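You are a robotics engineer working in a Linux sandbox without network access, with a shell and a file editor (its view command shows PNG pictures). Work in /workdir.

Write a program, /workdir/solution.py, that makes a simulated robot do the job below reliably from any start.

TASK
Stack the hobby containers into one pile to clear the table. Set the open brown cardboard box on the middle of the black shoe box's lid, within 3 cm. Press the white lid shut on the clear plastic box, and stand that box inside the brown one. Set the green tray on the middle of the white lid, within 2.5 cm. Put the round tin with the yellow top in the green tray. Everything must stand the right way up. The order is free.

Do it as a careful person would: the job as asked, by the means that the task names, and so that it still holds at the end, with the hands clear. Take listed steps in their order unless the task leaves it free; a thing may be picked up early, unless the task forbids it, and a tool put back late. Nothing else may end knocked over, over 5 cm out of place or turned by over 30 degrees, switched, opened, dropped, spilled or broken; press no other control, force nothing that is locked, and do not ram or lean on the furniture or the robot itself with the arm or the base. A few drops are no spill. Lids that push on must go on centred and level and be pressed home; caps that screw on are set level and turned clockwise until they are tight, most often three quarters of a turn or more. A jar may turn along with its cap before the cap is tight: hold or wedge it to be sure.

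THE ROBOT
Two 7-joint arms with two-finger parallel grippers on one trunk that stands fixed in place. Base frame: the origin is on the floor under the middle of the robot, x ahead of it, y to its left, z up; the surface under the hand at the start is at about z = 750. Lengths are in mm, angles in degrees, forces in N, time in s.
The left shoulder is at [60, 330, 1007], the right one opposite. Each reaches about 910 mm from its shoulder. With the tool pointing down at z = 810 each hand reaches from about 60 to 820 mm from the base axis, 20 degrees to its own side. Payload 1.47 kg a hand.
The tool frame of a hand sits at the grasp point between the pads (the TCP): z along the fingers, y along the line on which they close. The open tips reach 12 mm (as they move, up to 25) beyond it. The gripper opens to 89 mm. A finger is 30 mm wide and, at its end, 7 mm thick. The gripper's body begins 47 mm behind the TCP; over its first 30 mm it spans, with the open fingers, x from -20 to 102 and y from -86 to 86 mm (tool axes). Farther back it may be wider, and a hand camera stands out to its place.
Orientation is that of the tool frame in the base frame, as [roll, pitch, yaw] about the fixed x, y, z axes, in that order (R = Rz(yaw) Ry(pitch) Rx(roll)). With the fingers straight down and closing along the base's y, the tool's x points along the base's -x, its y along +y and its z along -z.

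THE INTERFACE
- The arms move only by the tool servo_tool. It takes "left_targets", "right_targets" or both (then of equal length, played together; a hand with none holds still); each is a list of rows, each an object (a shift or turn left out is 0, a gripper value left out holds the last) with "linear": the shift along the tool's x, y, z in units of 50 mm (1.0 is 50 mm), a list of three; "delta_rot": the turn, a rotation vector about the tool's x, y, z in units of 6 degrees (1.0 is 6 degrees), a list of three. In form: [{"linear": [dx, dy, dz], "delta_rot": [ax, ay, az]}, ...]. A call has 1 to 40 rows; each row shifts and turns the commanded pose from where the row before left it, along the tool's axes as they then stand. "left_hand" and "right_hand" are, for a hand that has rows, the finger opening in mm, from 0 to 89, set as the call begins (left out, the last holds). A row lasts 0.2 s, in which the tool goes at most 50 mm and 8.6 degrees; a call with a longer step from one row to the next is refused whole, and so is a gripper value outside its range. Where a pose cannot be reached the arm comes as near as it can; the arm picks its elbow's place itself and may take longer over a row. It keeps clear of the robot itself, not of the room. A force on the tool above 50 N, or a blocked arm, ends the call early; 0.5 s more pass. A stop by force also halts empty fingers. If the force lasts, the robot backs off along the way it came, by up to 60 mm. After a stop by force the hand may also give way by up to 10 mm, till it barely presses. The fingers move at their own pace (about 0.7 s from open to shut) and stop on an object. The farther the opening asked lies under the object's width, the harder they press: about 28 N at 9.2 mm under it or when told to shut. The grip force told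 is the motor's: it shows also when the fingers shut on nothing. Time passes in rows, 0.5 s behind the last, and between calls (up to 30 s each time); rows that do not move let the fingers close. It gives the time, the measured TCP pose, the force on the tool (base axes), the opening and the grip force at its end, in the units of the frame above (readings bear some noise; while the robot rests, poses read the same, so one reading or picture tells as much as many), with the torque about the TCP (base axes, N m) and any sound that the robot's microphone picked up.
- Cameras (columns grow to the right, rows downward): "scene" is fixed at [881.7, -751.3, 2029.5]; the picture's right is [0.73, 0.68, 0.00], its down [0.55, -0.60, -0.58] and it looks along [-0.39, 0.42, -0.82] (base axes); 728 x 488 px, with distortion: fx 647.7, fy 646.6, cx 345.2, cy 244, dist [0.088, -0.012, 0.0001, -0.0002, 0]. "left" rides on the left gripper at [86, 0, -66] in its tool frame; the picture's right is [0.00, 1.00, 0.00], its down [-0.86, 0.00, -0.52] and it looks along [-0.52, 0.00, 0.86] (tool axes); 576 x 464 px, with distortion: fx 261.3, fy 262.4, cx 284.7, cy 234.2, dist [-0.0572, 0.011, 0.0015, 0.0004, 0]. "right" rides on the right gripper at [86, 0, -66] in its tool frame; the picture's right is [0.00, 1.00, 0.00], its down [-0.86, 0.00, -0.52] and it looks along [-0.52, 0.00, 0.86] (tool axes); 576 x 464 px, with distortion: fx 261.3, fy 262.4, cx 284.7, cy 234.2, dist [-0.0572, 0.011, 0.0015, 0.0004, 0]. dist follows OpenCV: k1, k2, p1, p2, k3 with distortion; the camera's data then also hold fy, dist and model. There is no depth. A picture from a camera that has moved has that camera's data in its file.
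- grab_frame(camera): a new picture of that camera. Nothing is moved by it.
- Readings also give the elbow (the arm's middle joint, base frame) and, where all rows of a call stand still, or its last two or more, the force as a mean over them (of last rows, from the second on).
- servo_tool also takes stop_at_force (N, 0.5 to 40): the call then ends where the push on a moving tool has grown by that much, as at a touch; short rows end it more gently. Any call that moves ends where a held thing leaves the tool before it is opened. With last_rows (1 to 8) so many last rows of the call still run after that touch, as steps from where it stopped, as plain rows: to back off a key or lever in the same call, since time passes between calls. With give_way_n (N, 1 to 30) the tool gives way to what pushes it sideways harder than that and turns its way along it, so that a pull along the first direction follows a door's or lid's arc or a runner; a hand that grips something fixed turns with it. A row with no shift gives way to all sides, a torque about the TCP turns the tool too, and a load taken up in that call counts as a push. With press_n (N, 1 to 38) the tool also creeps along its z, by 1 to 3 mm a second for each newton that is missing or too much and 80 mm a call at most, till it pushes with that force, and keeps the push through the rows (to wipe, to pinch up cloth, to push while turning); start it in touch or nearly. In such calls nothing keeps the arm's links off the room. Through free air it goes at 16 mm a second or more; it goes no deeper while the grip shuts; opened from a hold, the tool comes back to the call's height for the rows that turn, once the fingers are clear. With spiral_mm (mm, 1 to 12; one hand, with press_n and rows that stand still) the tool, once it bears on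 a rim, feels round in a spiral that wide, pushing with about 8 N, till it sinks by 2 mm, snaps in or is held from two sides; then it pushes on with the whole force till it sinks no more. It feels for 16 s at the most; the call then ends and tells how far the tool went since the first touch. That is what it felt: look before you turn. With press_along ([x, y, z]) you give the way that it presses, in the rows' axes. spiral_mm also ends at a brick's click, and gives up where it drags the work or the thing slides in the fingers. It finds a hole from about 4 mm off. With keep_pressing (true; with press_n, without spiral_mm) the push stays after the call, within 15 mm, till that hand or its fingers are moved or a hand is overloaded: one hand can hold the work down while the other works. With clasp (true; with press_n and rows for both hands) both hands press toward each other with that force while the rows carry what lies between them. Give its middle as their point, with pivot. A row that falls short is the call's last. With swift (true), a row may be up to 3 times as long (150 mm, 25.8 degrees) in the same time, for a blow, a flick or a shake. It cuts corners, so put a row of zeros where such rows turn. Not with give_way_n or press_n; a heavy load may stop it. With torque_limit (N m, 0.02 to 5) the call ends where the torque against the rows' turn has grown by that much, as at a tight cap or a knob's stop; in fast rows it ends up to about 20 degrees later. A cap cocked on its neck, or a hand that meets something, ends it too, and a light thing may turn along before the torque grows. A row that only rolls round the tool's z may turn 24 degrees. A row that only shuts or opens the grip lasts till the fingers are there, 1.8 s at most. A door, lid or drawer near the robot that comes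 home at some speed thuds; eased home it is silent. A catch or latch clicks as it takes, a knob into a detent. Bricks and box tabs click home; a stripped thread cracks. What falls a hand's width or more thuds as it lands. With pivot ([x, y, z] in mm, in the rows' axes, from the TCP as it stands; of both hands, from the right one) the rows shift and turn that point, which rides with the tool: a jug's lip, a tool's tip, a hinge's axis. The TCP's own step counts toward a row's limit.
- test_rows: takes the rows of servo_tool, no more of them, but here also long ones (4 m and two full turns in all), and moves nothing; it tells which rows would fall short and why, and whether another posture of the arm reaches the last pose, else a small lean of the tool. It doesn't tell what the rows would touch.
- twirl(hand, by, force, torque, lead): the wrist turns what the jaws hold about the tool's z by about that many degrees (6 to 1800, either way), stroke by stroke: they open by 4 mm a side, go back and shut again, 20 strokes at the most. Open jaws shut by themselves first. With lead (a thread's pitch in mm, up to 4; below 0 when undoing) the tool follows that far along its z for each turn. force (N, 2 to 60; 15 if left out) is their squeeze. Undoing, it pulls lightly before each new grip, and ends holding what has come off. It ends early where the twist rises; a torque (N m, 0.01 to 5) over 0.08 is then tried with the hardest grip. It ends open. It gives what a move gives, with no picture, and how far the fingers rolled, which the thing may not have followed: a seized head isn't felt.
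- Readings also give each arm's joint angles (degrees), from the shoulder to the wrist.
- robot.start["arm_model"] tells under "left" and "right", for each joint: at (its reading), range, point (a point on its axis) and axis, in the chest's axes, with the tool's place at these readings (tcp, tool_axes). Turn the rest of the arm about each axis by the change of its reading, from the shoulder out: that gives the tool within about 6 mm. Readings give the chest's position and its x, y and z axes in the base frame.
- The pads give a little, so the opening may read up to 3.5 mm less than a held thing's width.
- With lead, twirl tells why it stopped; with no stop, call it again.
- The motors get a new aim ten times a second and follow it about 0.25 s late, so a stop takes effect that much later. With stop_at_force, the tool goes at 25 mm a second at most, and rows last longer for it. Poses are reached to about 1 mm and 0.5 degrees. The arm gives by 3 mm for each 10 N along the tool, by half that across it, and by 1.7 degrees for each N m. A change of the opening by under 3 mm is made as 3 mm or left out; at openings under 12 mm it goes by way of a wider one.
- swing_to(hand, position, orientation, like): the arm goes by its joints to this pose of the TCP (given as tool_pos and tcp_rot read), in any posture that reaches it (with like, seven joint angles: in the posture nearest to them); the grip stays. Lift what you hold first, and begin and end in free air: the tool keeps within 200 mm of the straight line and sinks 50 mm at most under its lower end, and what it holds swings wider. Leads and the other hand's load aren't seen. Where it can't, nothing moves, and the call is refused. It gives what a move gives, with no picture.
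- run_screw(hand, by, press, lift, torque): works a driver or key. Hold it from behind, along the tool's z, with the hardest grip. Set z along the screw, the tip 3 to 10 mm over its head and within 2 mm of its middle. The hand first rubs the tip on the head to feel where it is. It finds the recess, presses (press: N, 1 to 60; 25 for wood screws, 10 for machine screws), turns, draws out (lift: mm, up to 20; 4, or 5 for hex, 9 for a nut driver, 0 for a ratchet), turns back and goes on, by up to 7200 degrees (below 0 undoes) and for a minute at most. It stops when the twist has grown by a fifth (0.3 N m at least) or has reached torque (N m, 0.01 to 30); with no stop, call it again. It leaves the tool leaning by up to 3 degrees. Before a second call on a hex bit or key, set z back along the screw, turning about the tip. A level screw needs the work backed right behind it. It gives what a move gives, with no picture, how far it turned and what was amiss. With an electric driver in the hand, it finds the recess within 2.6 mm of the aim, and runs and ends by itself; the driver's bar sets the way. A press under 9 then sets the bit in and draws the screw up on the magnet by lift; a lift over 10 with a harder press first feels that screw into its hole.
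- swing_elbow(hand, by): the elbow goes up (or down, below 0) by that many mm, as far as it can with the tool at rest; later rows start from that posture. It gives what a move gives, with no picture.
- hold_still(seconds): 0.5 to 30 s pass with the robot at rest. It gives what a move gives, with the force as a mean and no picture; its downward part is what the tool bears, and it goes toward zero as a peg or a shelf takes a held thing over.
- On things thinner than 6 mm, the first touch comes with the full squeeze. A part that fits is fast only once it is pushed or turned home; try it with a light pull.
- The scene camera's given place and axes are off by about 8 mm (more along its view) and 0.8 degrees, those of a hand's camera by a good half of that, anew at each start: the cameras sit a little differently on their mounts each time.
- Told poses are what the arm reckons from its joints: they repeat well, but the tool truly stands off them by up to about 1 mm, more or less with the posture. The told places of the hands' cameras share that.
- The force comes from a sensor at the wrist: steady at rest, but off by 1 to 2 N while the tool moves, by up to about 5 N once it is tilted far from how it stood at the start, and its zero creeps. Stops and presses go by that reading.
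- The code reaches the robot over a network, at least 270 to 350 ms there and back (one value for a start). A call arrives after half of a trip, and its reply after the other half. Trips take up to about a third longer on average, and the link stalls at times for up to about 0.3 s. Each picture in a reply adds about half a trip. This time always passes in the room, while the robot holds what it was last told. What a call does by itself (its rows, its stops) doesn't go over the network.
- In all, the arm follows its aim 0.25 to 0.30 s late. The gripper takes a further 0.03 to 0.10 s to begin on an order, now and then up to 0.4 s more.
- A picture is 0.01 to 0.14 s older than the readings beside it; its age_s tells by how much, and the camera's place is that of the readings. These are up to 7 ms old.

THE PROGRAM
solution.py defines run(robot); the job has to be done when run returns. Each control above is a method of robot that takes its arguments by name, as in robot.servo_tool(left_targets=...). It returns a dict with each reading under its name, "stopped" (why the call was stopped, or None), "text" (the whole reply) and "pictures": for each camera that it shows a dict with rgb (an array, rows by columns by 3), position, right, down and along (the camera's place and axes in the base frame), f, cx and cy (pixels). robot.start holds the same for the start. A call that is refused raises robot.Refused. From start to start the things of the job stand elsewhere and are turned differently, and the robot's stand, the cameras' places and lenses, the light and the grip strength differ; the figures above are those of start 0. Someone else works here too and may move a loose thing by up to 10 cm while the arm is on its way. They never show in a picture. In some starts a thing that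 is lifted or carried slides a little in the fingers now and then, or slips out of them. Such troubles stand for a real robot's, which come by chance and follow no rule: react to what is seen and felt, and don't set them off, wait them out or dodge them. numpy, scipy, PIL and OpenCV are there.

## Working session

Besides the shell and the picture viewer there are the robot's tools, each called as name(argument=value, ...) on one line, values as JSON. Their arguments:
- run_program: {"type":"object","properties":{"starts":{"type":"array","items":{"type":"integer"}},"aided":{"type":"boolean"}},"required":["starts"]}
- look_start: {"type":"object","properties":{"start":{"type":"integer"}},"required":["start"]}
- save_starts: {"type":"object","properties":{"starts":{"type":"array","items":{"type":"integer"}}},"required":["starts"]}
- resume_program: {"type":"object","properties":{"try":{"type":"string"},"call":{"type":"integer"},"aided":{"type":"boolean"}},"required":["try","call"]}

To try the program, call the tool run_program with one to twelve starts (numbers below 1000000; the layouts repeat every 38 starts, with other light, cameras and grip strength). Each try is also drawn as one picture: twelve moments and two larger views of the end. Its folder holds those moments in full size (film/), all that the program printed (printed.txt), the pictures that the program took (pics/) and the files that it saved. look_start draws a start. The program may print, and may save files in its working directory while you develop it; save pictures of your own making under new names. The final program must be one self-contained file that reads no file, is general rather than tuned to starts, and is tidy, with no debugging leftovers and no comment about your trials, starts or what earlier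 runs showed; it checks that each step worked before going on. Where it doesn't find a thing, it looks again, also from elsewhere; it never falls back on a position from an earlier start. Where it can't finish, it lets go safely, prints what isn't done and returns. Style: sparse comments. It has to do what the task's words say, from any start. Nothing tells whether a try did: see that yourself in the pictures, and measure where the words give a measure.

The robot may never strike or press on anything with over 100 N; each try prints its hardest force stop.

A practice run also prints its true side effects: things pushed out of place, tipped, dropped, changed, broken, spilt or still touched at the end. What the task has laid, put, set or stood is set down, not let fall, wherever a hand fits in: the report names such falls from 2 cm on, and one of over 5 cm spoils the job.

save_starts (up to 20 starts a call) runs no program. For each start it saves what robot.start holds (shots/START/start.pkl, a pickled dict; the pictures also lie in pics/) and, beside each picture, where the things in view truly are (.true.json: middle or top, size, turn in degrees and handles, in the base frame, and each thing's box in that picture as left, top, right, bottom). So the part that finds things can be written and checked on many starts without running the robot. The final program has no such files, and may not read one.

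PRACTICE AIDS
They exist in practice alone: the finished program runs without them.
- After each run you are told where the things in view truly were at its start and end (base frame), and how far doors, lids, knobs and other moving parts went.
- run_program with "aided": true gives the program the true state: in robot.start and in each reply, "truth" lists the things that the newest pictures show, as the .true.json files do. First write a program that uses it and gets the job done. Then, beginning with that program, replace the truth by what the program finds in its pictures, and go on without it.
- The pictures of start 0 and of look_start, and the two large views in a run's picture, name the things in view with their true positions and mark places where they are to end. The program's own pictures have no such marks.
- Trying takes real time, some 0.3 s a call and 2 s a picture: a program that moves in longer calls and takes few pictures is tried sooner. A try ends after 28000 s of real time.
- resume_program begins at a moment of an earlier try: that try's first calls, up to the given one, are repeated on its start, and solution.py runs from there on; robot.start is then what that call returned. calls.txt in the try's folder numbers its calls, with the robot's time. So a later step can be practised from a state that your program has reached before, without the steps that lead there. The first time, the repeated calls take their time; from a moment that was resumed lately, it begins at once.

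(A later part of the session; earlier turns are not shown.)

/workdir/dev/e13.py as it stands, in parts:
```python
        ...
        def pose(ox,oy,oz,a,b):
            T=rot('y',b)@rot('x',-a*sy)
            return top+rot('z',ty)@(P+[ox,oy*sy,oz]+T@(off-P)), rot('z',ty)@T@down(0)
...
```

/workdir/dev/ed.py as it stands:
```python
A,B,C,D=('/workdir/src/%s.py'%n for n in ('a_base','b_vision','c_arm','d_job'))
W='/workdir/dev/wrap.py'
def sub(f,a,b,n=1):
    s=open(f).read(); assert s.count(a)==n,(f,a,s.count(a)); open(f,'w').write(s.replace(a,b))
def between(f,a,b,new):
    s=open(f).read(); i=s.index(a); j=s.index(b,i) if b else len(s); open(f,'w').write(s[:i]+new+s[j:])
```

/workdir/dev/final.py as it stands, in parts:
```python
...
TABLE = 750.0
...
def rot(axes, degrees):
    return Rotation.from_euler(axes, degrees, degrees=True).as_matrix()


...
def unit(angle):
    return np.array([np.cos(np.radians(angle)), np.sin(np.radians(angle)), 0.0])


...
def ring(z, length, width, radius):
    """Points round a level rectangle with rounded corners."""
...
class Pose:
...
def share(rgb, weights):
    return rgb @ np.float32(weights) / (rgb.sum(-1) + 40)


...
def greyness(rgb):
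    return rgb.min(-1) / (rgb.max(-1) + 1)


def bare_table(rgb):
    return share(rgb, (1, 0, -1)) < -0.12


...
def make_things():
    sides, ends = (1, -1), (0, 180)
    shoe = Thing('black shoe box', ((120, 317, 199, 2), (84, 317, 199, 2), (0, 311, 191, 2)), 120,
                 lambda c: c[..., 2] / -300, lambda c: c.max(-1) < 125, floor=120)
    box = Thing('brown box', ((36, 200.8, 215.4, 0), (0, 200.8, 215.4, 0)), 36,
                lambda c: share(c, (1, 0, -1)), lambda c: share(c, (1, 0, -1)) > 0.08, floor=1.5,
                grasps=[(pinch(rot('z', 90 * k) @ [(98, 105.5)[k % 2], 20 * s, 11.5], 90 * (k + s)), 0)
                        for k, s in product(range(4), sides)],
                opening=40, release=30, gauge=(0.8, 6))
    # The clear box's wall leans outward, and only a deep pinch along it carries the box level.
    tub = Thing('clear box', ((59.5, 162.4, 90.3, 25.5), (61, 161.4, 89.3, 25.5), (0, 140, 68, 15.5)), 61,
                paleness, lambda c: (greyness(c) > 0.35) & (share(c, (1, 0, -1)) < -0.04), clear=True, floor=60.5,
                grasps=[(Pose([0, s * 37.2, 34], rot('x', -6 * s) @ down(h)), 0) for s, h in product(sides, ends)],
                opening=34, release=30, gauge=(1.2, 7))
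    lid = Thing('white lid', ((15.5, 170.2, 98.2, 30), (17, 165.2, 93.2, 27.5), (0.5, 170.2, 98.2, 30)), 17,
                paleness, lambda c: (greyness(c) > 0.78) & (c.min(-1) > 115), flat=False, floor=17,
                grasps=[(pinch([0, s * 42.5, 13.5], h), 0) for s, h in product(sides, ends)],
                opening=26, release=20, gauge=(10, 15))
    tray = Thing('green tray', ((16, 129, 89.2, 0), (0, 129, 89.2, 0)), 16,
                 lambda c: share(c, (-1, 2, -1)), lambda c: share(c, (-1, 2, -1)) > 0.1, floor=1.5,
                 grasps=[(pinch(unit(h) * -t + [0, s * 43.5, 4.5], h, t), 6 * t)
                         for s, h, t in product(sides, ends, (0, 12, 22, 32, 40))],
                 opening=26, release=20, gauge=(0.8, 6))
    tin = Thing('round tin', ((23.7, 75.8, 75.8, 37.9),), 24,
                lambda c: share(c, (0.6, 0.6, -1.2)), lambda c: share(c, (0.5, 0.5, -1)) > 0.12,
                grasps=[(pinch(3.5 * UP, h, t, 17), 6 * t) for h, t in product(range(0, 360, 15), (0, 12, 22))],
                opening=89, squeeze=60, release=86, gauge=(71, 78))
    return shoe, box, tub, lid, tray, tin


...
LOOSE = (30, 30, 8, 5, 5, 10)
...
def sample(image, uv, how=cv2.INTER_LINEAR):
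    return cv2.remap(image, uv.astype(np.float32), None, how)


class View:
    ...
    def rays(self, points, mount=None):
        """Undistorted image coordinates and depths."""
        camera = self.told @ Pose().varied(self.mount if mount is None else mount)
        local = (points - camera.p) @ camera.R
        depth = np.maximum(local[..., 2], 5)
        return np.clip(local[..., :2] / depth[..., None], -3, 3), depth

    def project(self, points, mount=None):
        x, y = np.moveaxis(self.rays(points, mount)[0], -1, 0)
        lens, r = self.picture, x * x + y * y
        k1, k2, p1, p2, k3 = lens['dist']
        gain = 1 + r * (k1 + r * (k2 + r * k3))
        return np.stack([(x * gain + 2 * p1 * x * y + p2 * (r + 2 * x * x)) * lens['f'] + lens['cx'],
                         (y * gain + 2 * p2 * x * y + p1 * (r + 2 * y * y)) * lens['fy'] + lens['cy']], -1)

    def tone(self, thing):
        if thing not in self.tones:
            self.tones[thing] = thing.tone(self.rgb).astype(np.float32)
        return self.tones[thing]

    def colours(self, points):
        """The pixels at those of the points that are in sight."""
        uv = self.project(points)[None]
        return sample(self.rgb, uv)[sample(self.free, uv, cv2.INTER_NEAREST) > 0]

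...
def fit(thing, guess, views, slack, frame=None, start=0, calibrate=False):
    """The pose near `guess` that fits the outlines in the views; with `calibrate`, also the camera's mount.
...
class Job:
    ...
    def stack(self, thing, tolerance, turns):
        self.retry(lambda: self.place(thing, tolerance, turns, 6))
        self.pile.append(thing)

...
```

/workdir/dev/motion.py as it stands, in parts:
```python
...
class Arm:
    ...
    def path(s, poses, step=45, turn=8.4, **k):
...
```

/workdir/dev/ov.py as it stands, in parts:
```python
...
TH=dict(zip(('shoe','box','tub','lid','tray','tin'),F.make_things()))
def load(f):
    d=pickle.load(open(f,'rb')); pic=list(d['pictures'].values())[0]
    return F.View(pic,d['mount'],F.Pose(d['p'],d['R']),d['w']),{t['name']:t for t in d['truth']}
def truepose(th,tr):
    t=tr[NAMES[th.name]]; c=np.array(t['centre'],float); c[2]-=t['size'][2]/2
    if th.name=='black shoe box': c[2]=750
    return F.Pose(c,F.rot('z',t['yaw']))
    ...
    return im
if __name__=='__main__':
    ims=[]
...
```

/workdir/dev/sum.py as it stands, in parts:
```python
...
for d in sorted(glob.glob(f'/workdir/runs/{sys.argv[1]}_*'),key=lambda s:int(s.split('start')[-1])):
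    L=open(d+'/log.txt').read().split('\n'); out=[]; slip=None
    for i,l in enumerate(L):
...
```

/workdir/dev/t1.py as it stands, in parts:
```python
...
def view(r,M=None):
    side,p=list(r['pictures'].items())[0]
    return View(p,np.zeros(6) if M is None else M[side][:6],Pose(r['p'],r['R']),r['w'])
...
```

View /workdir/dev/m.png

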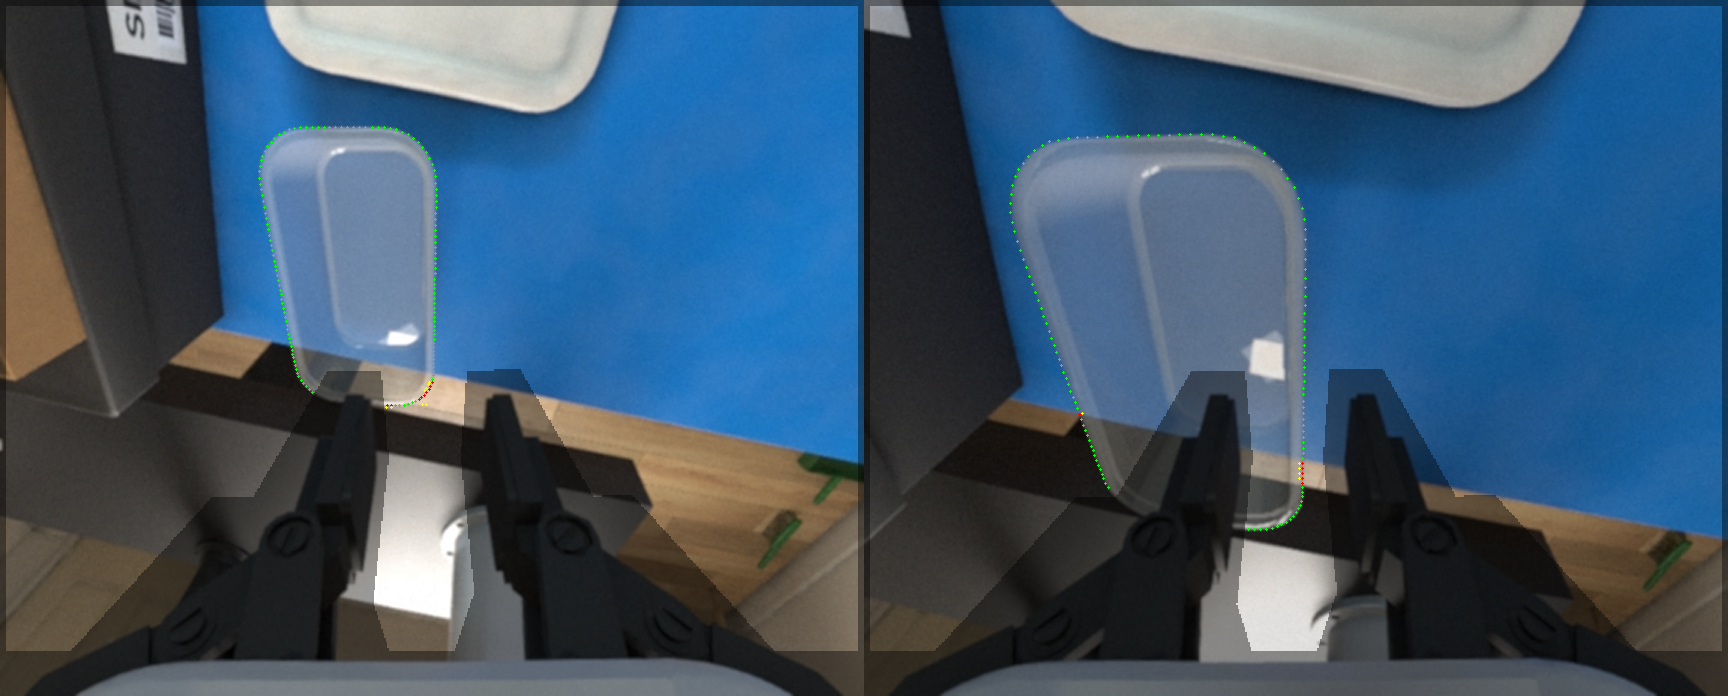

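View /workdir/runs/031_start33/film.png

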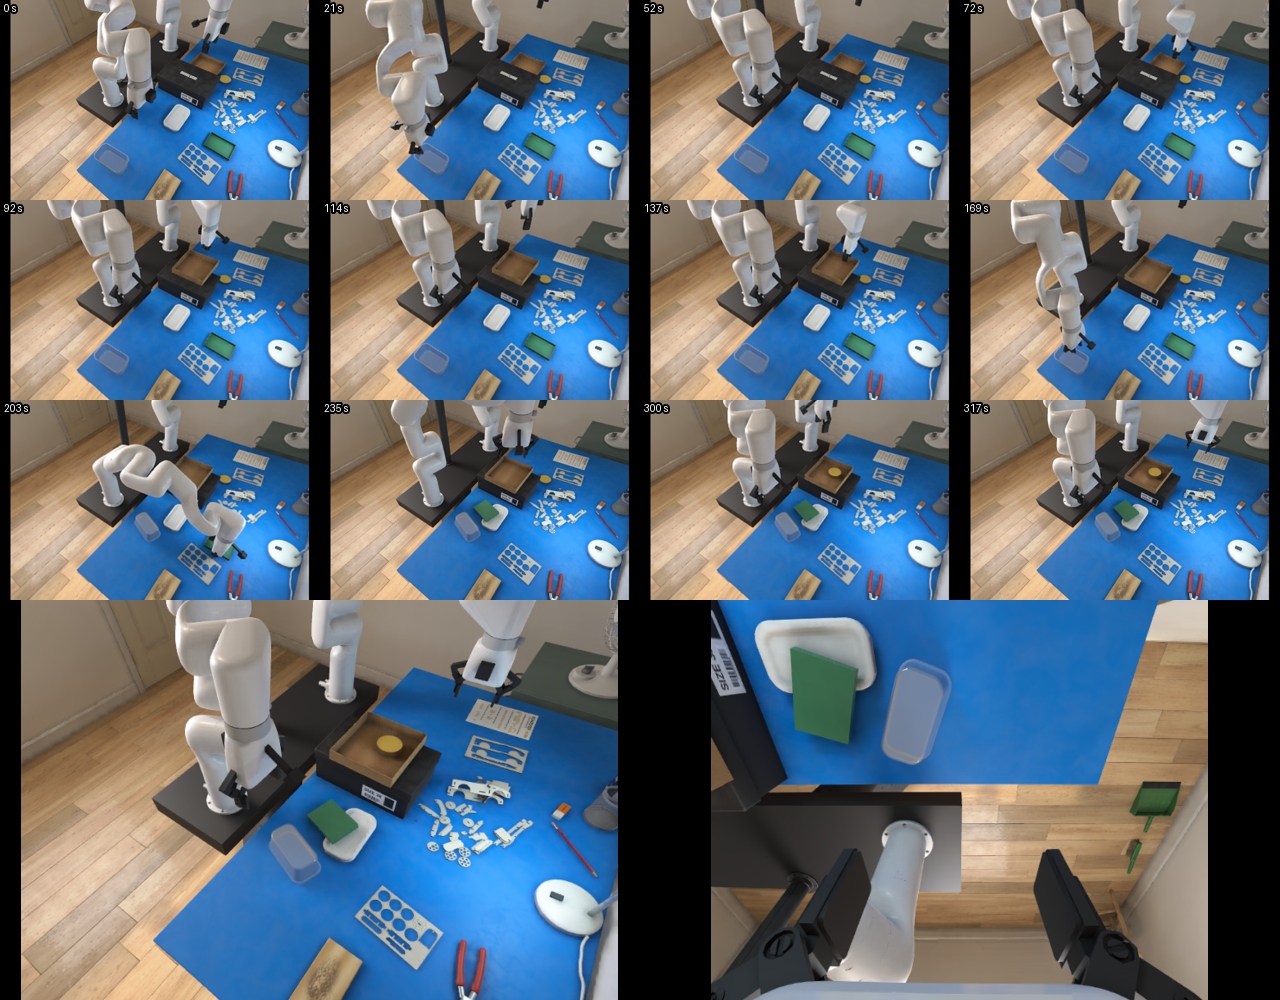

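```bash
cd /workdir && cat > dev/sr.py <<'EOF'
import sys; sys.path.insert(0,'/workdir/dev')
from ov import *
from final import *
import time,glob,re
def chroma(c): return c/(c.sum(-1,keepdims=True)+40)
tin=TH['tin']
BODY={n:(t.hull if n!='tin' else np.vstack([ring(23.7,75.8,75.8,37.9),ring(0,75,75,37.5)])) for n,t in TH.items()}
def contrast(n,a,b):
    t=TH[n]
    if n=='tin':
        own=lambda c:(share(c,(1,0,-1))>0.0)*np.float32(1)
        d=np.minimum(1,abs(a-b).sum(-1)/((a+b).sum(-1)+40)/0.1)
        return d*(0.35+0.65*own(a))*(1-0.4*own(b))
    d=np.clip((t.tone(a)-t.tone(b))/0.1,-1,1)
    return d*(1 if t.clear else 0.15+0.85*t.colour(a))
DIRS=np.array([unit(a)[:2] for a in np.linspace(0,360,25)],np.float32)
def outline(view,pts,M=48):
    uv=view.project(pts).astype(np.float32)
    loop=np.take_along_axis(uv,(uv@DIRS.T).argmax(1)[...,None],1)
    length=np.cumsum(np.linalg.norm(np.diff(loop,axis=1,prepend=loop[:,:1]),axis=2)+1e-3,1)
    rows=2*np.arange(len(loop))[:,None]
    at=rows+(np.arange(M)+0.5)/M; known=(rows+length/length[:,-1:]).ravel()
    here,ahead=(np.dstack([np.interp(at+d,known,c.ravel()) for c in np.moveaxis(loop,2,0)]) for d in (0,0.002))
    along=ahead-here; along/=np.linalg.norm(along,axis=2,keepdims=True)+1e-9
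    return here,along[...,::-1]*[1,-1]
def score(n,views,c,R,reach):
    t=TH[n]; hull=(BODY[n]-[0,0,t.height/2])[::1 if len(BODY[n])<20 else 2]
    pts=c[:,None]+hull@R.as_matrix().transpose(0,2,1); tot=0
    for v in views:
        uv,out=outline(v,pts)
        d=(reach*260/v.rays(c)[1])[:,None,None].clip(1.2,None)
        seen=sample(v.free,uv,cv2.INTER_NEAREST)
        tot=tot+(contrast(n,sample(v.rgb,uv-d*out),sample(v.rgb,uv+d*out))*seen+0.2*(1-seen)).mean(1)
    return tot/len(views)-0.03*np.maximum(0,TABLE-3-pts[...,2].min(1))
def search(n,views,mid,spread,seed=0):
    t=TH[n]; rng=np.random.default_rng(seed)
    c=mid+spread*rng.uniform(-1,1,(60000,3)); c=c[c[:,2]>TABLE]
    if True:
        own=(lambda c:share(c,(1,0,-1))>0) if n=='tin' else (lambda c:~bare_table(c)|t.colour(c)) if t.clear else t.colour
        votes=sum(own(sample(v.rgb,v.project(c.reshape(1,-1,3)[:,:32000])))[0]*1.0 for v in views)
        c=c[np.argsort(-(votes+1.5*rng.random(len(votes))))[:5000]]
    tilt=rng.choice([0,0,180,180,90,40,140,65,115],len(c))+rng.normal(0,10,len(c))
    R=Rotation.from_euler('zxz',np.c_[rng.uniform(0,360,len(c)),tilt,rng.uniform(0,360,len(c))],degrees=True)
    for keep,brood,step,reach in ((400,0,0,12),(200,8,14,12),(100,16,12,10),(60,24,9,8),(40,30,7,6),(30,40,5,5),(20,50,4,4),(15,60,3,3),(10,80,2,2),(8,100,1.5,2),(5,150,1,1.5),(3,200,0.6,1.5)):
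        k=np.repeat(np.arange(len(c)),brood+1); size=step*rng.uniform(0.2,1.2,(len(k),1)); size[::brood+1]=0
        c2=c[k]+size*rng.normal(size=(len(k),3))*0.7
        R2=Rotation.from_rotvec(size*rng.normal(size=(len(k),3))/t.half.mean())*R[k]
        s=score(n,views,c2,R2,reach).reshape(len(c),-1)
        best=np.argsort(-s.max(1))[:keep]; pick=best*(brood+1)+s.argmax(1)[best]
        c,R=c2[pick],R2[pick]
    Rm=R[0].as_matrix()
    return Pose(c[0]-Rm[:,2]*t.height/2,Rm),s.max()
SHORT={'brown box':'box','clear box':'tub','white lid':'lid','green tray':'tray','round tin':'tin'}
def cases():
    for d in sorted(glob.glob('/workdir/runs/031_*')):
        if d.endswith('33'): continue
        for l in open(d+'/log.txt'):
            m=re.search(r'DROP (.*) first view (\d+) at (\[.*?\]) true (\[.*?\]) (\S+) (\d+)',l)
            if m: yield d,SHORT[m[1]],int(m[2]),np.array(eval(m[3])),np.array(eval(m[4])),int(m[6])
def tile(v,n,pose,ct,N=240):
    t=TH[n]; u=v.project(ct[None])[0]; r=261*(np.linalg.norm(t.half)+35)/v.rays(ct[None])[1][0]; s=N/2/r
    M=np.array([[s,0,N/2-u[0]*s],[0,s,N/2-u[1]*s]]); im=cv2.warpAffine(v.picture['rgb'][...,::-1],M,(N,N),flags=cv2.INTER_CUBIC)
    for p in outline(v,(pose@BODY[n])[None])[0][0]: cv2.circle(im,tuple(((p-u)*s+N/2).round().astype(int).tolist()),1,(0,0,255),-1)
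    return im
if __name__=='__main__':
    ims=[]
    for d,n,k,at,ct,tilt in cases():
        if len(sys.argv)>1 and n not in sys.argv[1:]: continue
        V=[load(glob.glob(d+'/s%03d_*'%(k+i))[0])[0] for i in range(6)]; t=TH[n]; t0=time.time()
        p,s=search(n,V[:3],np.array([*at[:2],860]),np.array([330,330,120])); c=p@[0,0,t.height/2]
        p2,s2=search(n,V[3:],c,np.array([35,35,35])); c2=p2@[0,0,t.height/2]
        print(d[-2:],n,'true t',tilt,'| far %.2f'%s,(c-ct).round(),'t%.0f'%p.tilt,'| near %.2f'%s2,(c2-ct).round(1),'t%.0f'%p2.tilt,'%.1fs'%(time.time()-t0),flush=True)
        ims.append(np.hstack([tile(V[0],n,p,ct)]+[tile(v,n,p2,ct) for v in V[3:]]))
    while len(ims)%2: ims.append(ims[0]*0)
    cv2.imwrite('/workdir/dev/m.png',np.vstack([np.hstack(ims[i:i+2]) for i in range(0,len(ims),2)]))
EOF
python dev/sr.py
```

```text
24 lid true t 10 | far 0.87 [-2. -2.  3.] t177 | near 1.00 [-0.8 -1.1  1.3] t15 2.8s
24 tray true t 6 | far 0.96 [ 0. -0.  1.] t10 | near 1.00 [-0.3 -0.5 -1.5] t174 1.2s
24 tin true t 144 | far 0.56 [ 1. -5.  5.] t111 | near 0.60 [-0.8 -6.7  5.8] t58 1.6s
25 box true t 36 | far 0.46 [-9. -1. -0.] t148 | near 0.71 [-0.5 -2.3 -3.5] t144 1.2s
26 box true t 0 | far 0.70 [-2.  1.  1.] t1 | near 0.96 [ 0.6 -0.2 -2.8] t0 1.2s
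26 tub true t 180 | far 0.83 [ 0.  8. 10.] t167 | near 1.00 [-0.7  0.6  1.6] t179 1.9s
26 tray true t 180 | far 1.00 [-2.  1.  2.] t178 | near 1.00 [0.2 1.2 0.3] t3 1.2s
26 tin true t 0 | far 0.55 [ 3. -1. 10.] t26 | near 0.58 [ 1.6 -0.9  4.5] t166 1.6s
27 lid true t 178 | far 0.80 [-1. -1.  9.] t170 | near 0.93 [-0.5  1.1  0.6] t178 2.7s
27 tray true t 1 | far 0.99 [-0. -0.  4.] t2 | near 1.00 [0.5 0.6 0.2] t177 1.2s
27 tin true t 0 | far 0.56 [ 0. -0. -1.] t176 | near 0.52 [-0.7 -1.7  6.5] t152 1.6s
28 box true t 0 | far 0.67 [ 2. -2. -3.] t2 | near 0.71 [-2.7 -1.9 -1.5] t1 1.2s
28 tray true t 0 | far 0.99 [-1.  0.  2.] t4 | near 0.99 [-1.   0.2  0.7] t177 1.2s
28 tin true t 0 | far 0.59 [0. 3. 5.] t157 | near 0.55 [-0.2 -0.2  8. ] t27 1.6s
29 tub true t 80 | far 0.67 [-0. -2. -8.] t84 | near 0.98 [-0.1  0.4 -0.5] t82 1.9s
29 tin true t 0 | far 0.52 [  56. -118.  -11.] t90 | near 0.50 [ 76.7 -79.1  19.5] t78 1.7s
30 tub true t 81 | far 0.83 [-0. -1.  4.] t81 | near 0.97 [-0.9 -0.2 -2.4] t81 1.9s
30 tray true t 1 | far 0.99 [-1. -2. -1.] t179 | near 1.00 [-0.9 -0.5 -0. ] t177 1.3s
30 tin true t 180 | far 0.61 [-1. -3.  3.] t171 | near 0.69 [-2.3  0.3 -2.2] t178 1.6s
32 box true t 28 | far 0.45 [-11.  -5.   0.] t27 | near 0.74 [ 0.4 -1.5 -3.9] t28 1.2s
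```

View /workdir/dev/m.png

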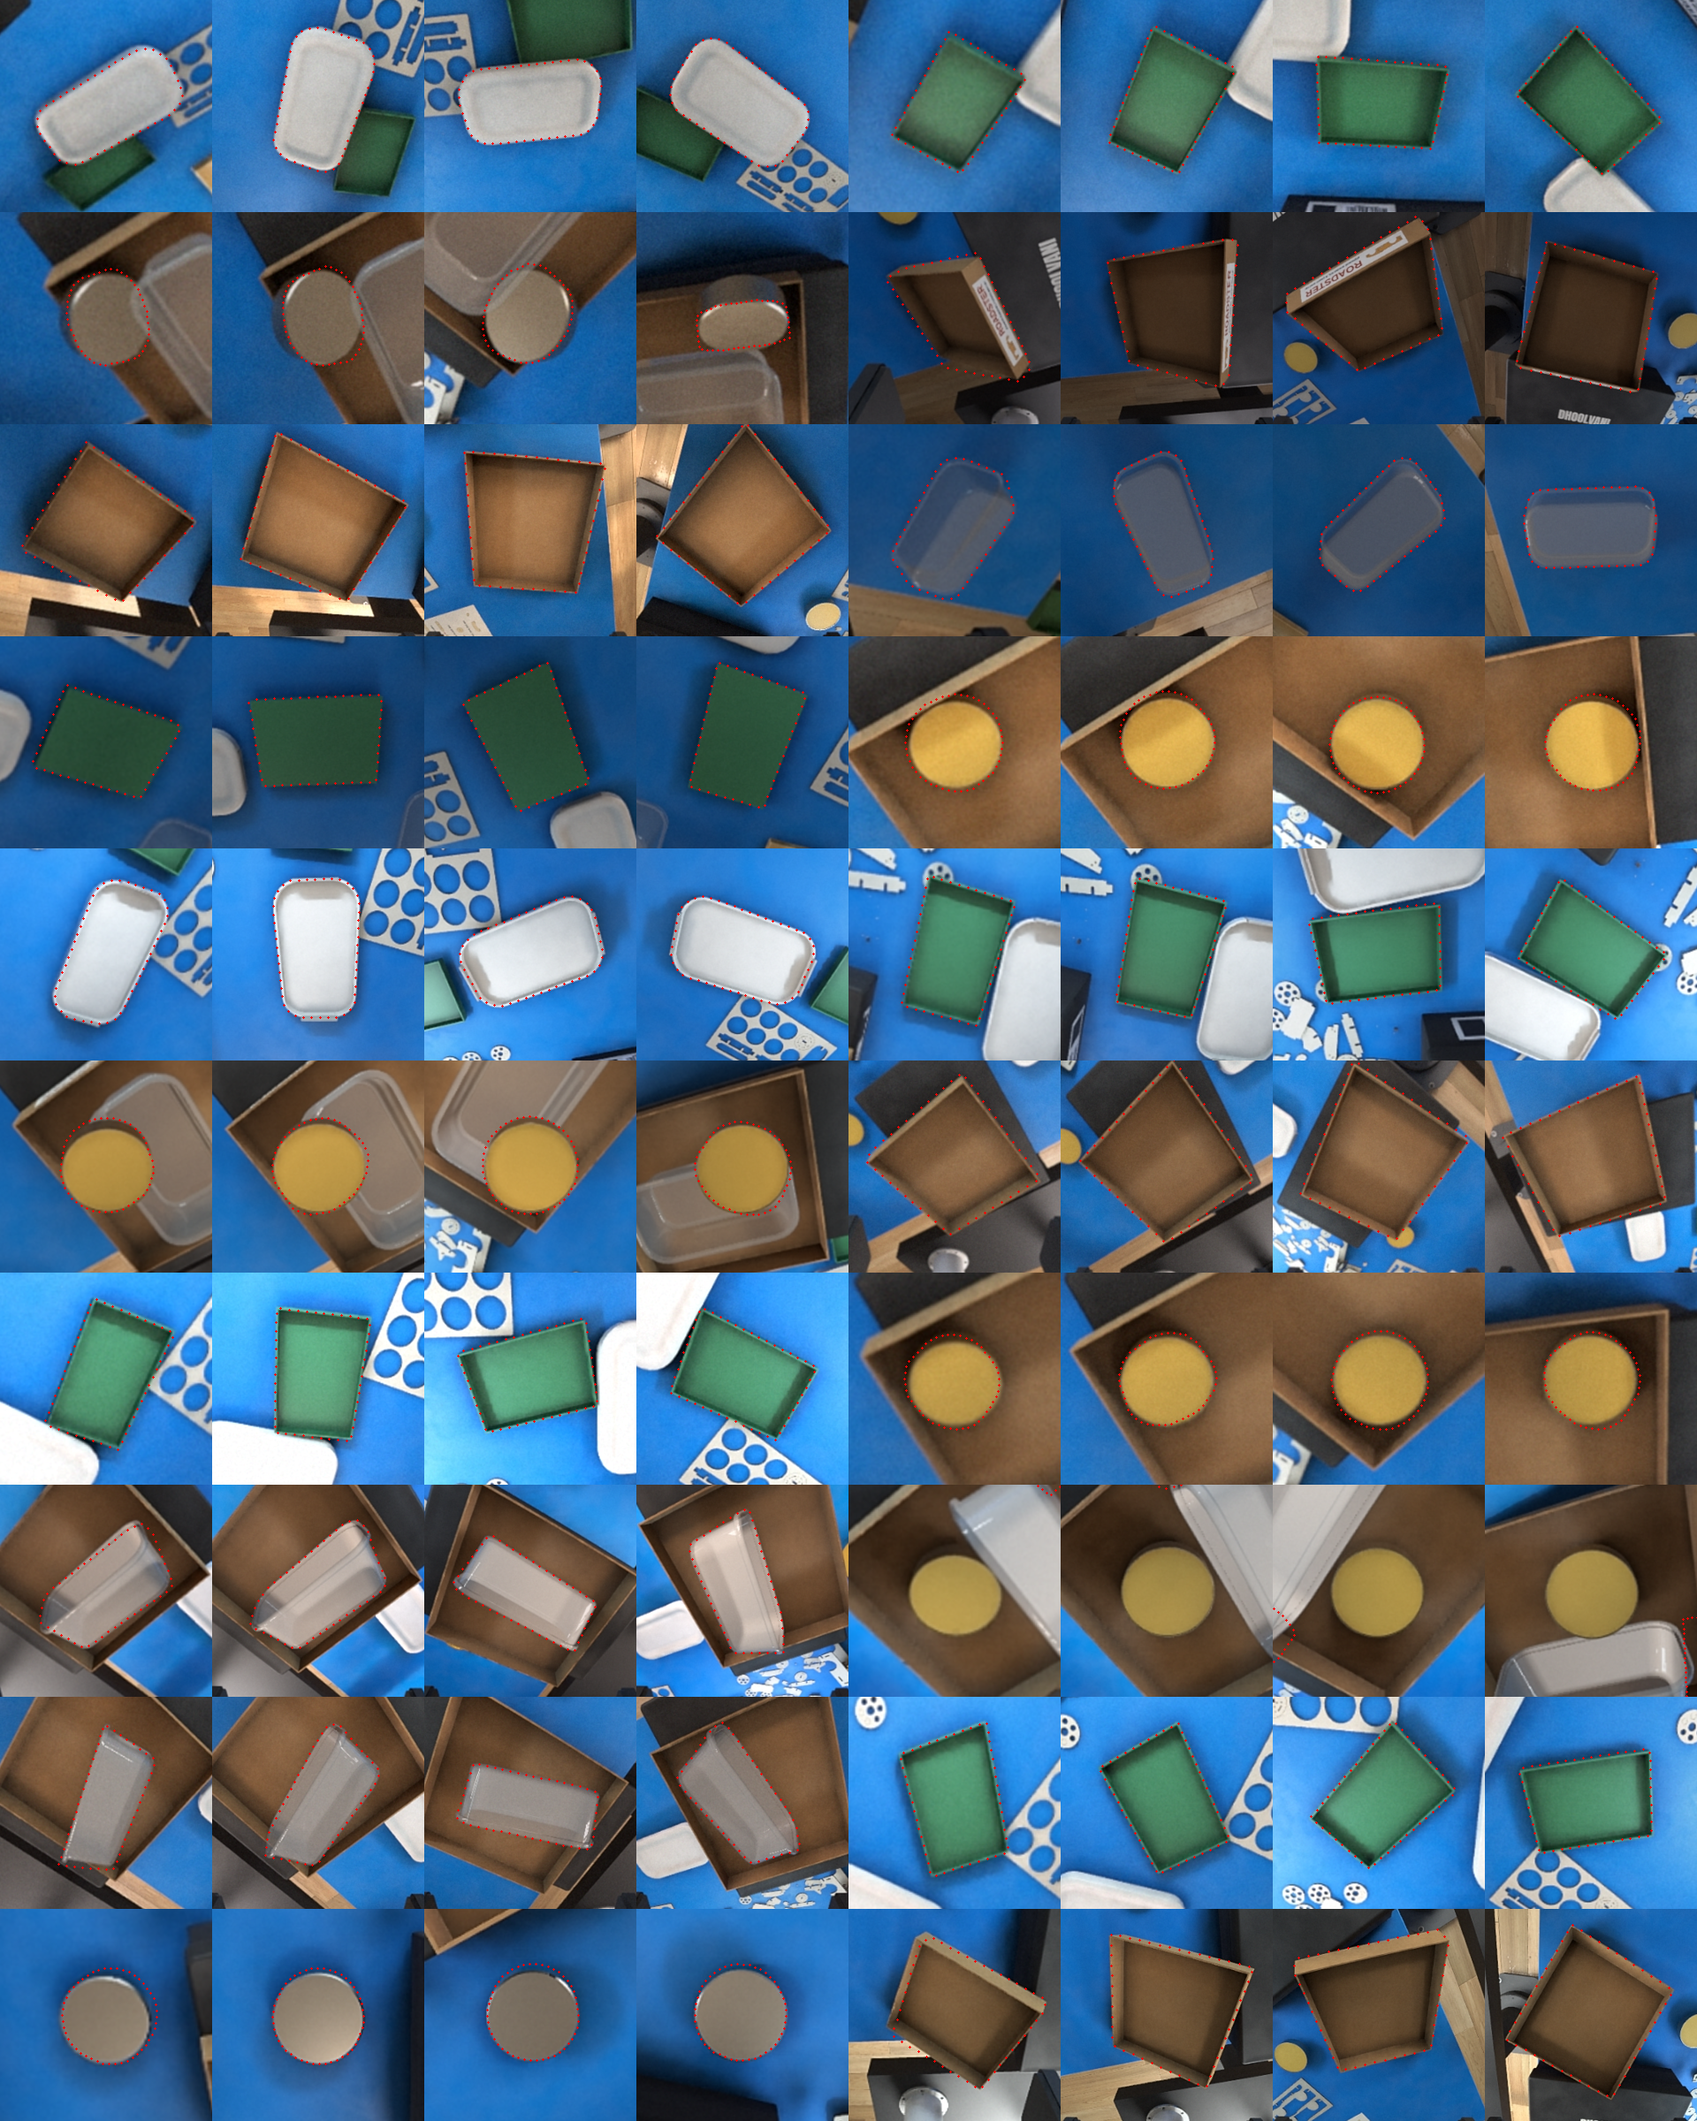

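```bash
cd /workdir && cat runs/02[123]_*/log.txt runs/031_*/log.txt | grep TRACK | awk '{k=$4" "$5" "$6; n[k]++; if($7<0.01)z[k]++; if($7<0.6)l[k]++} END{for(k in n)print k,n[k],"none",z[k]+0,"low",l[k]+0}' | sort; grep -n -B7 -m1 "finger met" runs/024_start0/log.txt | cut -c1-170
python - <<'EOF'
import sys; sys.path.insert(0,'/workdir/dev')
from ed import *
f='/workdir/dev/sr.py'
between(f,"def contrast(n,a,b):","DIRS=",'''def contrast(n,a,b):
    t=TH[n]
    if n=='tin':
        own=lambda c:(share(c,(1,0,-1))>0.03)*np.float32(1)
        d=np.minimum(1,abs(a-b).sum(-1)/((a+b).sum(-1)+40)/0.1)
        return d*(0.3+0.7*own(a))*np.where(a[...,0]>b[...,0],1,0.4)
    d=np.clip((t.tone(a)-t.tone(b))/0.1,-1,1)
    return d*(1 if t.clear else 0.15+0.85*t.colour(a))
''')
between(f,"    for v in views:\n        uv,out=outline(v,pts)","    return tot/",'''    for v in views:
        shapes=[pts]
        if n=='tin':
            a,b=np.split(pts,2,1); top=((v.told.p-c)*R.as_matrix()[:,:,2]).sum(1)>0
            shapes.append(np.where(top[:,None,None],a,b))
        for shape in shapes:
            uv,out=outline(v,shape)
            d=(reach*260/v.rays(c)[1])[:,None,None].clip(1.2,None)
            seen=sample(v.free,uv,cv2.INTER_NEAREST)
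            tot=tot+(contrast(n,sample(v.rgb,uv-d*out),sample(v.rgb,uv+d*out))*seen+0.2*(1-seen)).mean(1)/len(shapes)
''')
sub(f,"def tile(",'''def extra():
    yield '/workdir/runs/028_start2','tin',4,np.array([590,290,0]),np.array([625.,245,762]),180
    yield '/workdir/runs/029_start22','tin',0,np.array([610,290,0]),np.array([577.,342,787]),90
def tile(''')
sub(f,"in cases():","in [*cases(),*extra()]:")
sub(f,"for i in range(6)]; t=TH[n]","for i in (range(6) if '031' in d else (3,3,3,0,1,2))]; t=TH[n]")
EOF
python dev/sr.py tin
```

```text
pick brown box 41 none 0 low 0
pick clear box 32 none 0 low 0
pick green tray 30 none 0 low 0
pick round tin 35 none 0 low 0
pick white lid 30 none 0 low 0
put black shoe 4 none 0 low 0
put brown box 40 none 0 low 1
put clear box 30 none 3 low 3
put green tray 26 none 0 low 0
put round tin 22 none 0 low 0
put white lid 27 none 0 low 0
184- 324.6 PLAN round tin left [0.0, 0.0, 20.5] head 89.7 tilt 0.0
185- 328.8     l 14 {'left_hand': 89.0} [476.6, 202.2, 931.7] [179.6, 0.1, 89.7] F [-0.3, 0.5, 0.1] w 88.8  
186- 328.8 SEE 51 confirm round tin 1.00 [474.7, 202.7, 750.0] y1.0 t0.0 ERR [-1.7, -0.1, 0.0] 0.0 (true t0)
187- 331.4     l 6  [474.2, 203.1, 801.6] [180.0, 0.0, 89.6] F [-0.3, 0.5, 0.3] w 88.8  
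188- 331.4 SEE 52 confirm round tin 0.97 [474.0, 202.6, 750.0] y2.4 t0.0 ERR [-1.7, -0.8, -0.0] 0.0 (true t0)
189- 333.3     l 2  [474.3, 201.4, 801.9] [180.0, 0.0, 89.5] F [-0.3, 0.6, 0.1] w 88.8  
190- 335.2     l 8 {'stop_at_force': 3} [473.9, 202.8, 788.3] [179.9, 0.1, 89.6] F [-0.5, 0.7, 0.6] w 88.8 row 5 (left hand): the force on the tool changed by as much as 
191: 335.2 EXP skip round tin a finger met something beside the round tin
24 tin true t 144 | far 0.82 [ 1. -0. -3.] t145 | near 0.84 [-0.2  0.4 -2.2] t145 2.6s
26 tin true t 0 | far 0.90 [-0. -1.  3.] t178 | near 0.97 [ 1.  -0.7  2.1] t6 2.6s
27 tin true t 0 | far 0.83 [-0. -0. -2.] t175 | near 0.89 [-0.   0.4 -2. ] t2 2.6s
28 tin true t 0 | far 0.95 [0. 2. 2.] t4 | near 1.00 [0.2 1.3 2.1] t3 2.6s
29 tin true t 0 | far 0.87 [-0.  0. -1.] t1 | near 0.94 [ 1.1 -0.3 -0.9] t7 2.6s
30 tin true t 180 | far 0.58 [-1. -3.  4.] t169 | near 0.60 [-2.2  0.1 -4.3] t180 2.6s
t2 tin true t 180 | far 0.75 [-211.   -3.  148.] t55 | near 0.30 [-214.8    1.1  116.9] t149 2.7s
22 tin true t 90 | far 0.80 [-272.  -97.   20.] t137 | near 0.33 [-319.4  -65.4   18.8] t149 2.7s
```

```bash
cd /workdir && python - <<'EOF'
import sys; sys.path.insert(0,'/workdir/dev')
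from ed import *
f='/workdir/dev/sr.py'
sub(f,"else (3,3,3,0,1,2))]","else (3,1,2,0,1,2))]")
sub(f,"    for p in outline(v,(pose@BODY[n])[None])[0][0]:","    for p in (v.project(pose@BODY[n]) if n=='tin' else outline(v,(pose@BODY[n])[None])[0][0]):")
sub(f,"        ims.append(np.hstack([tile(V[0]","        if n=='tin' and tilt<85 and d[-2:]!='26': continue\n        ims.append(np.hstack([tile(V[0]")
EOF
python dev/sr.py tin | tail -3
```

```text
30 tin true t 180 | far 0.58 [-1. -3.  4.] t169 | near 0.60 [-2.2  0.1 -4.3] t180 2.5s
t2 tin true t 180 | far 0.64 [ 0. -1. -3.] t180 | near 0.65 [ 0.2 -1.4 -2.5] t179 2.6s
22 tin true t 90 | far 0.42 [-105.    9.   73.] t97 | near 0.41 [-70.2  33.5  29. ] t105 2.7s
```

View /workdir/dev/m.png

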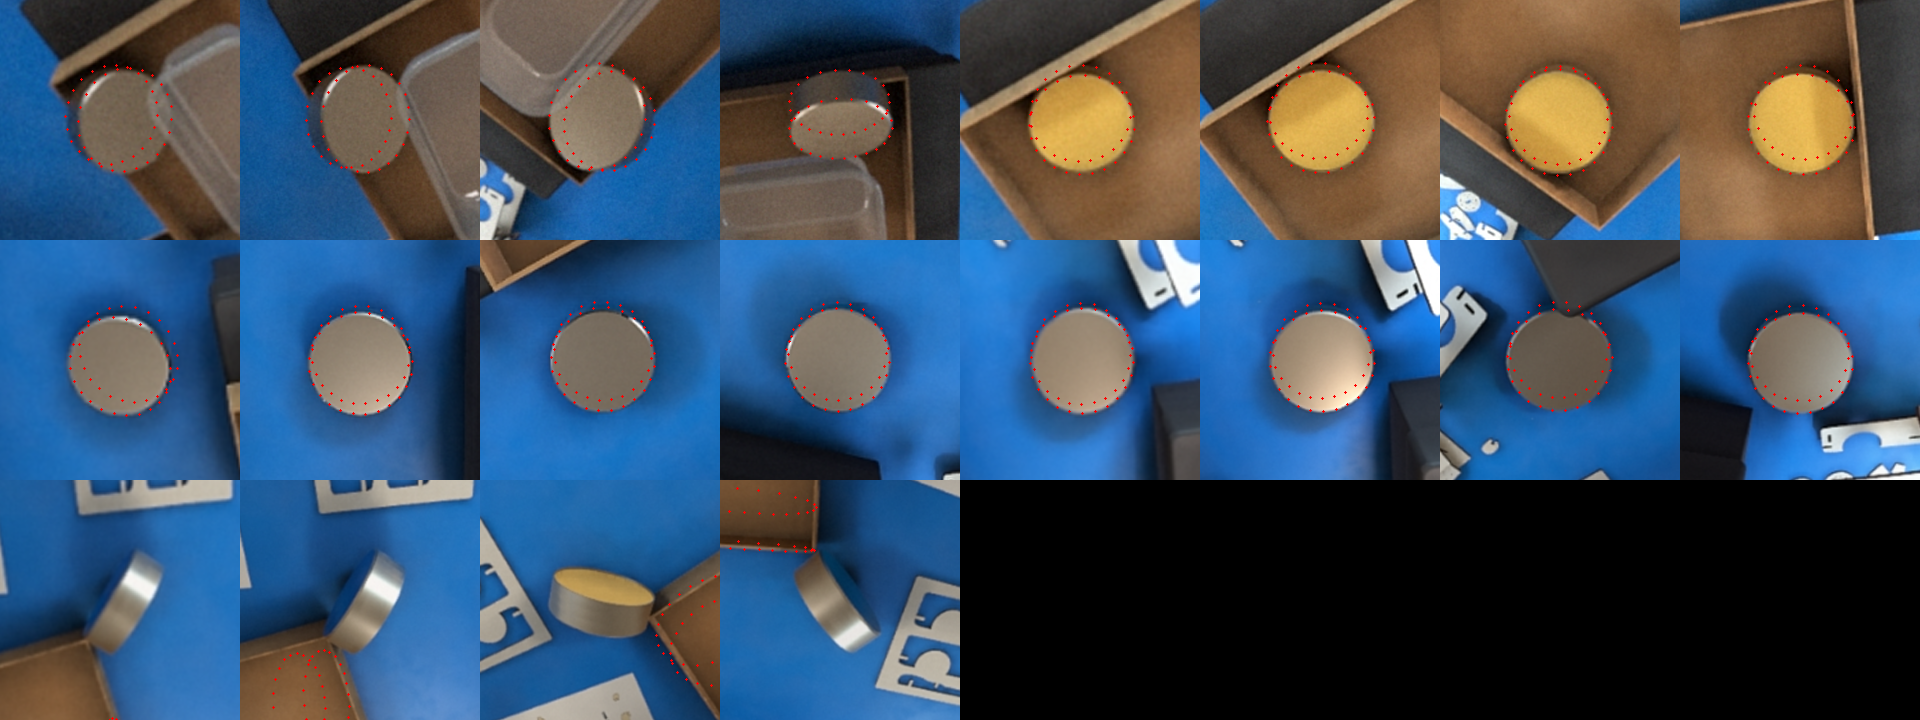

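```bash
cd /workdir && python - <<'EOF'
import sys; sys.path.insert(0,'/workdir/dev')
from ed import *
f='/workdir/dev/sr.py'
between(f,"        shapes=[pts]","        for shape in shapes",'''        shapes=[pts]
        if n=='tin':
            lit=R.as_matrix()[:,2]@(hull/abs(hull).max(0)).T
            top=np.take_along_axis(pts,lit.argmax(1)[:,None,None],1)
            shapes=[np.where(lit[...,None]>-0.1,pts,top)]
''')
EOF
python dev/sr.py tin
cat > dev/t6.py <<'EOF'
from sr import *
lid=TH['lid']
def stat(v,p):
    prof=np.stack([sample(v.rgb,v.project(p@ring(16.5,170-2*i,98-2*i,30-i))[None])[0].min(-1) for i in np.arange(2,10.1,1)])
    def dense(i):
        r=ring(16.5,170-2*i,98-2*i,30-i); r=np.vstack([r]+[r+(np.roll(r,-1,0)-r)*f for f in (.25,.5,.75)])
        return r
    prof=np.stack([sample(v.rgb,v.project(p@dense(i))[None])[0].min(-1) for i in np.arange(3,10.1,1)])
    a=np.mean(np.ptp(prof,axis=0))/prof.mean()
    # tabs
    out=[]
    for s in (1,-1):
        pts=np.array([(s*84.5,y,z) for y in np.linspace(-18,18,7) for z in (20,23)])
        c=sample(v.rgb,v.project(p@pts)[None])[0]; out.append(np.round([np.median(c.min(-1))/prof.mean(),np.median(greyness(c))],2).tolist())
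    return round(float(a),3),out
for name,fs in (('flip',['026_start3/s00%d__job'%i for i in (4,5,6)]+['028_start2/s00%d__job'%i for i in (0,1,2)]+['031_start27/s0%d_drop'%i for i in (32,33,34)]),('up',['031_start24/s0%d_drop'%i for i in (32,33,34)])):
    for k in range(0,len(fs),3):
        V=[load('/workdir/runs/'+f+'.pkl') for f in fs[k:k+3]]; ct=np.array(V[0][1]['lid']['centre'],float); V=[v for v,_ in V]
        p,s=search('lid',V,ct,np.array([30,30,30]))
        if p.tilt>90: p=p@Pose([0,0,17],rot('x',180))
        p=fit(lid,p,V,LOOSE)
        print(name,round(p.tilt,1),[stat(v,p) for v in V])
res=[]
for d in sorted(glob.glob('/workdir/runs/02[23]_*')):
    for l in open(d+'/log.txt'):
        m=re.search(r'SEE (\d+) inspect white lid 0.[89]',l)
        if m:
            v,tr=load(glob.glob(d+'/s%03d_*'%int(m[1]))[0]); p=fit(lid,truepose(lid,tr),[v],LOOSE)
            if tr['lid']['tilt']<20: res.append(stat(v,p)[0])
print(np.percentile(res,[0,25,50,75,90,97,100]),len(res))
EOF
cd dev; python t6.py
```

```text
24 tin true t 144 | far 0.89 [ 0. -0. -3.] t145 | near 0.92 [-0.4  0.3 -2.5] t145 1.5s
26 tin true t 0 | far 1.00 [ 0. -1. -1.] t4 | near 1.00 [ 0.2 -1.4 -1.5] t5 1.5s
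27 tin true t 0 | far 0.97 [ 0. -0. -2.] t177 | near 0.98 [-0.4  0.  -2.8] t177 1.5s
28 tin true t 0 | far 1.00 [-1.  1.  0.] t4 | near 1.00 [-0.3  1.3  2.3] t5 1.5s
29 tin true t 0 | far 0.98 [ 0.  0. -2.] t179 | near 1.00 [ 0.3 -0.6 -2.5] t178 1.5s
30 tin true t 180 | far 0.67 [-1. -3.  4.] t170 | near 0.67 [-2.4  0.2 -4.5] t180 1.5s
t2 tin true t 180 | far 0.72 [ 0. -2. -3.] t179 | near 0.81 [-0.  -1.3 -3. ] t180 1.5s
22 tin true t 90 | far 0.61 [-5. -4.  1.] t82 | near 0.63 [-3.6 -6.   1.2] t100 1.5s
flip 0.3 [(0.176, [[0.8299999833106995, 0.9100000262260437], [0.949999988079071, 0.8700000047683716]]), (0.212, [[0.699999988079071, 0.8299999833106995], [0.8600000143051147, 0.8999999761581421]]), (0.228, [[0.7799999713897705, 0.9200000166893005], [0.6600000262260437, 0.6800000071525574]])]
flip 10.6 [(0.143, [[0.8899999856948853, 0.8899999856948853], [0.8899999856948853, 0.949999988079071]]), (0.212, [[0.8100000023841858, 0.9800000190734863], [0.8899999856948853, 0.9599999785423279]]), (0.271, [[0.8299999833106995, 0.8100000023841858], [0.8999999761581421, 0.9300000071525574]])]
flip 0.3 [(0.174, [[0.8799999952316284, 0.8700000047683716], [0.9300000071525574, 0.7699999809265137]]), (0.191, [[0.8799999952316284, 0.8999999761581421], [0.9800000190734863, 0.8500000238418579]]), (0.199, [[0.8100000023841858, 0.8500000238418579], [0.9599999785423279, 0.8999999761581421]])]
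up 10.3 [(0.077, [[0.3400000035762787, 0.4699999988079071], [0.9200000166893005, 0.9100000262260437]]), (0.075, [[0.30000001192092896, 0.4399999976158142], [0.5199999809265137, 0.6200000047683716]]), (0.071, [[0.5400000214576721, 0.7300000190734863], [0.6200000047683716, 0.9700000286102295]])]
[0.098   0.114   0.134   0.1545  0.1846  0.20006 0.206  ] 19
```

```bash
cd /workdir/dev && cat > t7.py <<'EOF'
from sr import *
lid=TH['lid']
def tabs(V,p):
    """p: upright hypothesis; evidence for tabs above it"""
    ev=[]
    for v in V:
        edge=cv2.convexHull(v.project(p@lid.hull).astype(np.float32))
        for s,y,z in product((1,-1),np.linspace(-18,18,5),(20,22,24,26)):
            q=p@[[s*84.5,y,z],[s*(84.5+7),y,z+5]]; uv=v.project(q); c=v.colours(q)
            if len(c)==2 and cv2.pointPolygonTest(edge,uv[0].tolist(),True)<-1.8:
                ev.append(abs(c[0]-c[1]).sum()/(c.sum()+40))
    return len(ev),round(float(np.median(ev)),3) if ev else None
for name,fs in (('flip',['026_start3/s00%d__job'%i for i in (4,5,6)]+['028_start2/s00%d__job'%i for i in (0,1,2)]+['031_start27/s0%d_drop'%i for i in (32,33,34)]),('up',['031_start24/s0%d_drop'%i for i in (32,33,34)])):
    for k in range(0,len(fs),3):
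        V=[load('/workdir/runs/'+f+'.pkl') for f in fs[k:k+3]]; ct=np.array(V[0][1]['lid']['centre'],float); V=[v for v,_ in V]
        p,s=search('lid',V,ct,np.array([30,30,30]))
        if p.tilt>90: p=p@Pose([0,0,17],rot('x',180))
        p=fit(lid,p,V,LOOSE)
        print(name,round(p.tilt,1),[tabs([v],p) for v in V],tabs(V,p))
res=[]
for d in sorted(glob.glob('/workdir/runs/02[23]_*')):
    for l in open(d+'/log.txt'):
        m=re.search(r'SEE (\d+) inspect white lid (1|0.[89])',l)
        if m:
            v,tr=load(glob.glob(d+'/s%03d_*'%int(m[1]))[0]); p=fit(lid,truepose(lid,tr),[v],LOOSE)
            if tr['lid']['tilt']<20: res.append(tabs([v],p))
print(sorted(r[1] or 0 for r in res)[::-1][:25],len(res),np.median([r[0] for r in res]))
EOF
python t7.py
```

```text
flip 0.3 [(25, 0.175), (20, 0.234), (15, 0.214)] (60, 0.21)
flip 10.6 [(21, 0.202), (20, 0.246), (15, 0.193)] (56, 0.211)
flip 0.3 [(15, 0.182), (10, 0.425), (10, 0.455)] (35, 0.303)
up 10.3 [(15, 0.07), (15, 0.074), (10, 0.093)] (40, 0.073)
[0.268, 0.257, 0.244, 0.216, 0.184, 0.14, 0.134, 0.133, 0.133, 0.122, 0.114, 0.096, 0.088, 0.088, 0.086, 0.079, 0.077, 0.076, 0.072, 0.07, 0.07, 0.069, 0.068, 0.068, 0.067] 90 16.0
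```

```bash
cd /workdir/dev && python - <<'EOF'
from ed import *
between('t7.py',"def tabs(V,p):","for name,fs",'''def tabs(V,p):
    ev=[]
    for v in V:
        edge=cv2.convexHull(v.project(p@lid.hull).astype(np.float32)); white=np.median(v.colours(p@ring(14,100,50,20)).min(-1))
        q=p@[(x,y,z) for x,y,z in product((-84.5,84.5),np.linspace(-18,18,5),(20,22,24,26))]
        c=v.colours(q[[cv2.pointPolygonTest(edge,uv.tolist(),True)<-1.8 for uv in v.project(q)]])
        ev+=list((greyness(c)>0.6)&(c.min(-1)>0.55*white))
    return len(ev),round(float(np.mean(ev)),2) if ev else None
''')
EOF
python t7.py
```

```text
flip 0.3 [(25, 0.8), (20, 0.75), (15, 0.67)] (60, 0.75)
flip 10.6 [(21, 0.71), (20, 0.75), (15, 0.67)] (56, 0.71)
flip 0.3 [(15, 0.73), (10, 0.7), (10, 1.0)] (35, 0.8)
up 10.3 [(15, 0.0), (15, 0.07), (10, 0.7)] (40, 0.2)
[0, 0, 0, 0, 0, 0, 0, 0, 0, 0, 0, 0, 0, 0, 0, 0, 0, 0, 0, 0, 0, 0, 0, 0, 0] 90 16.0
```

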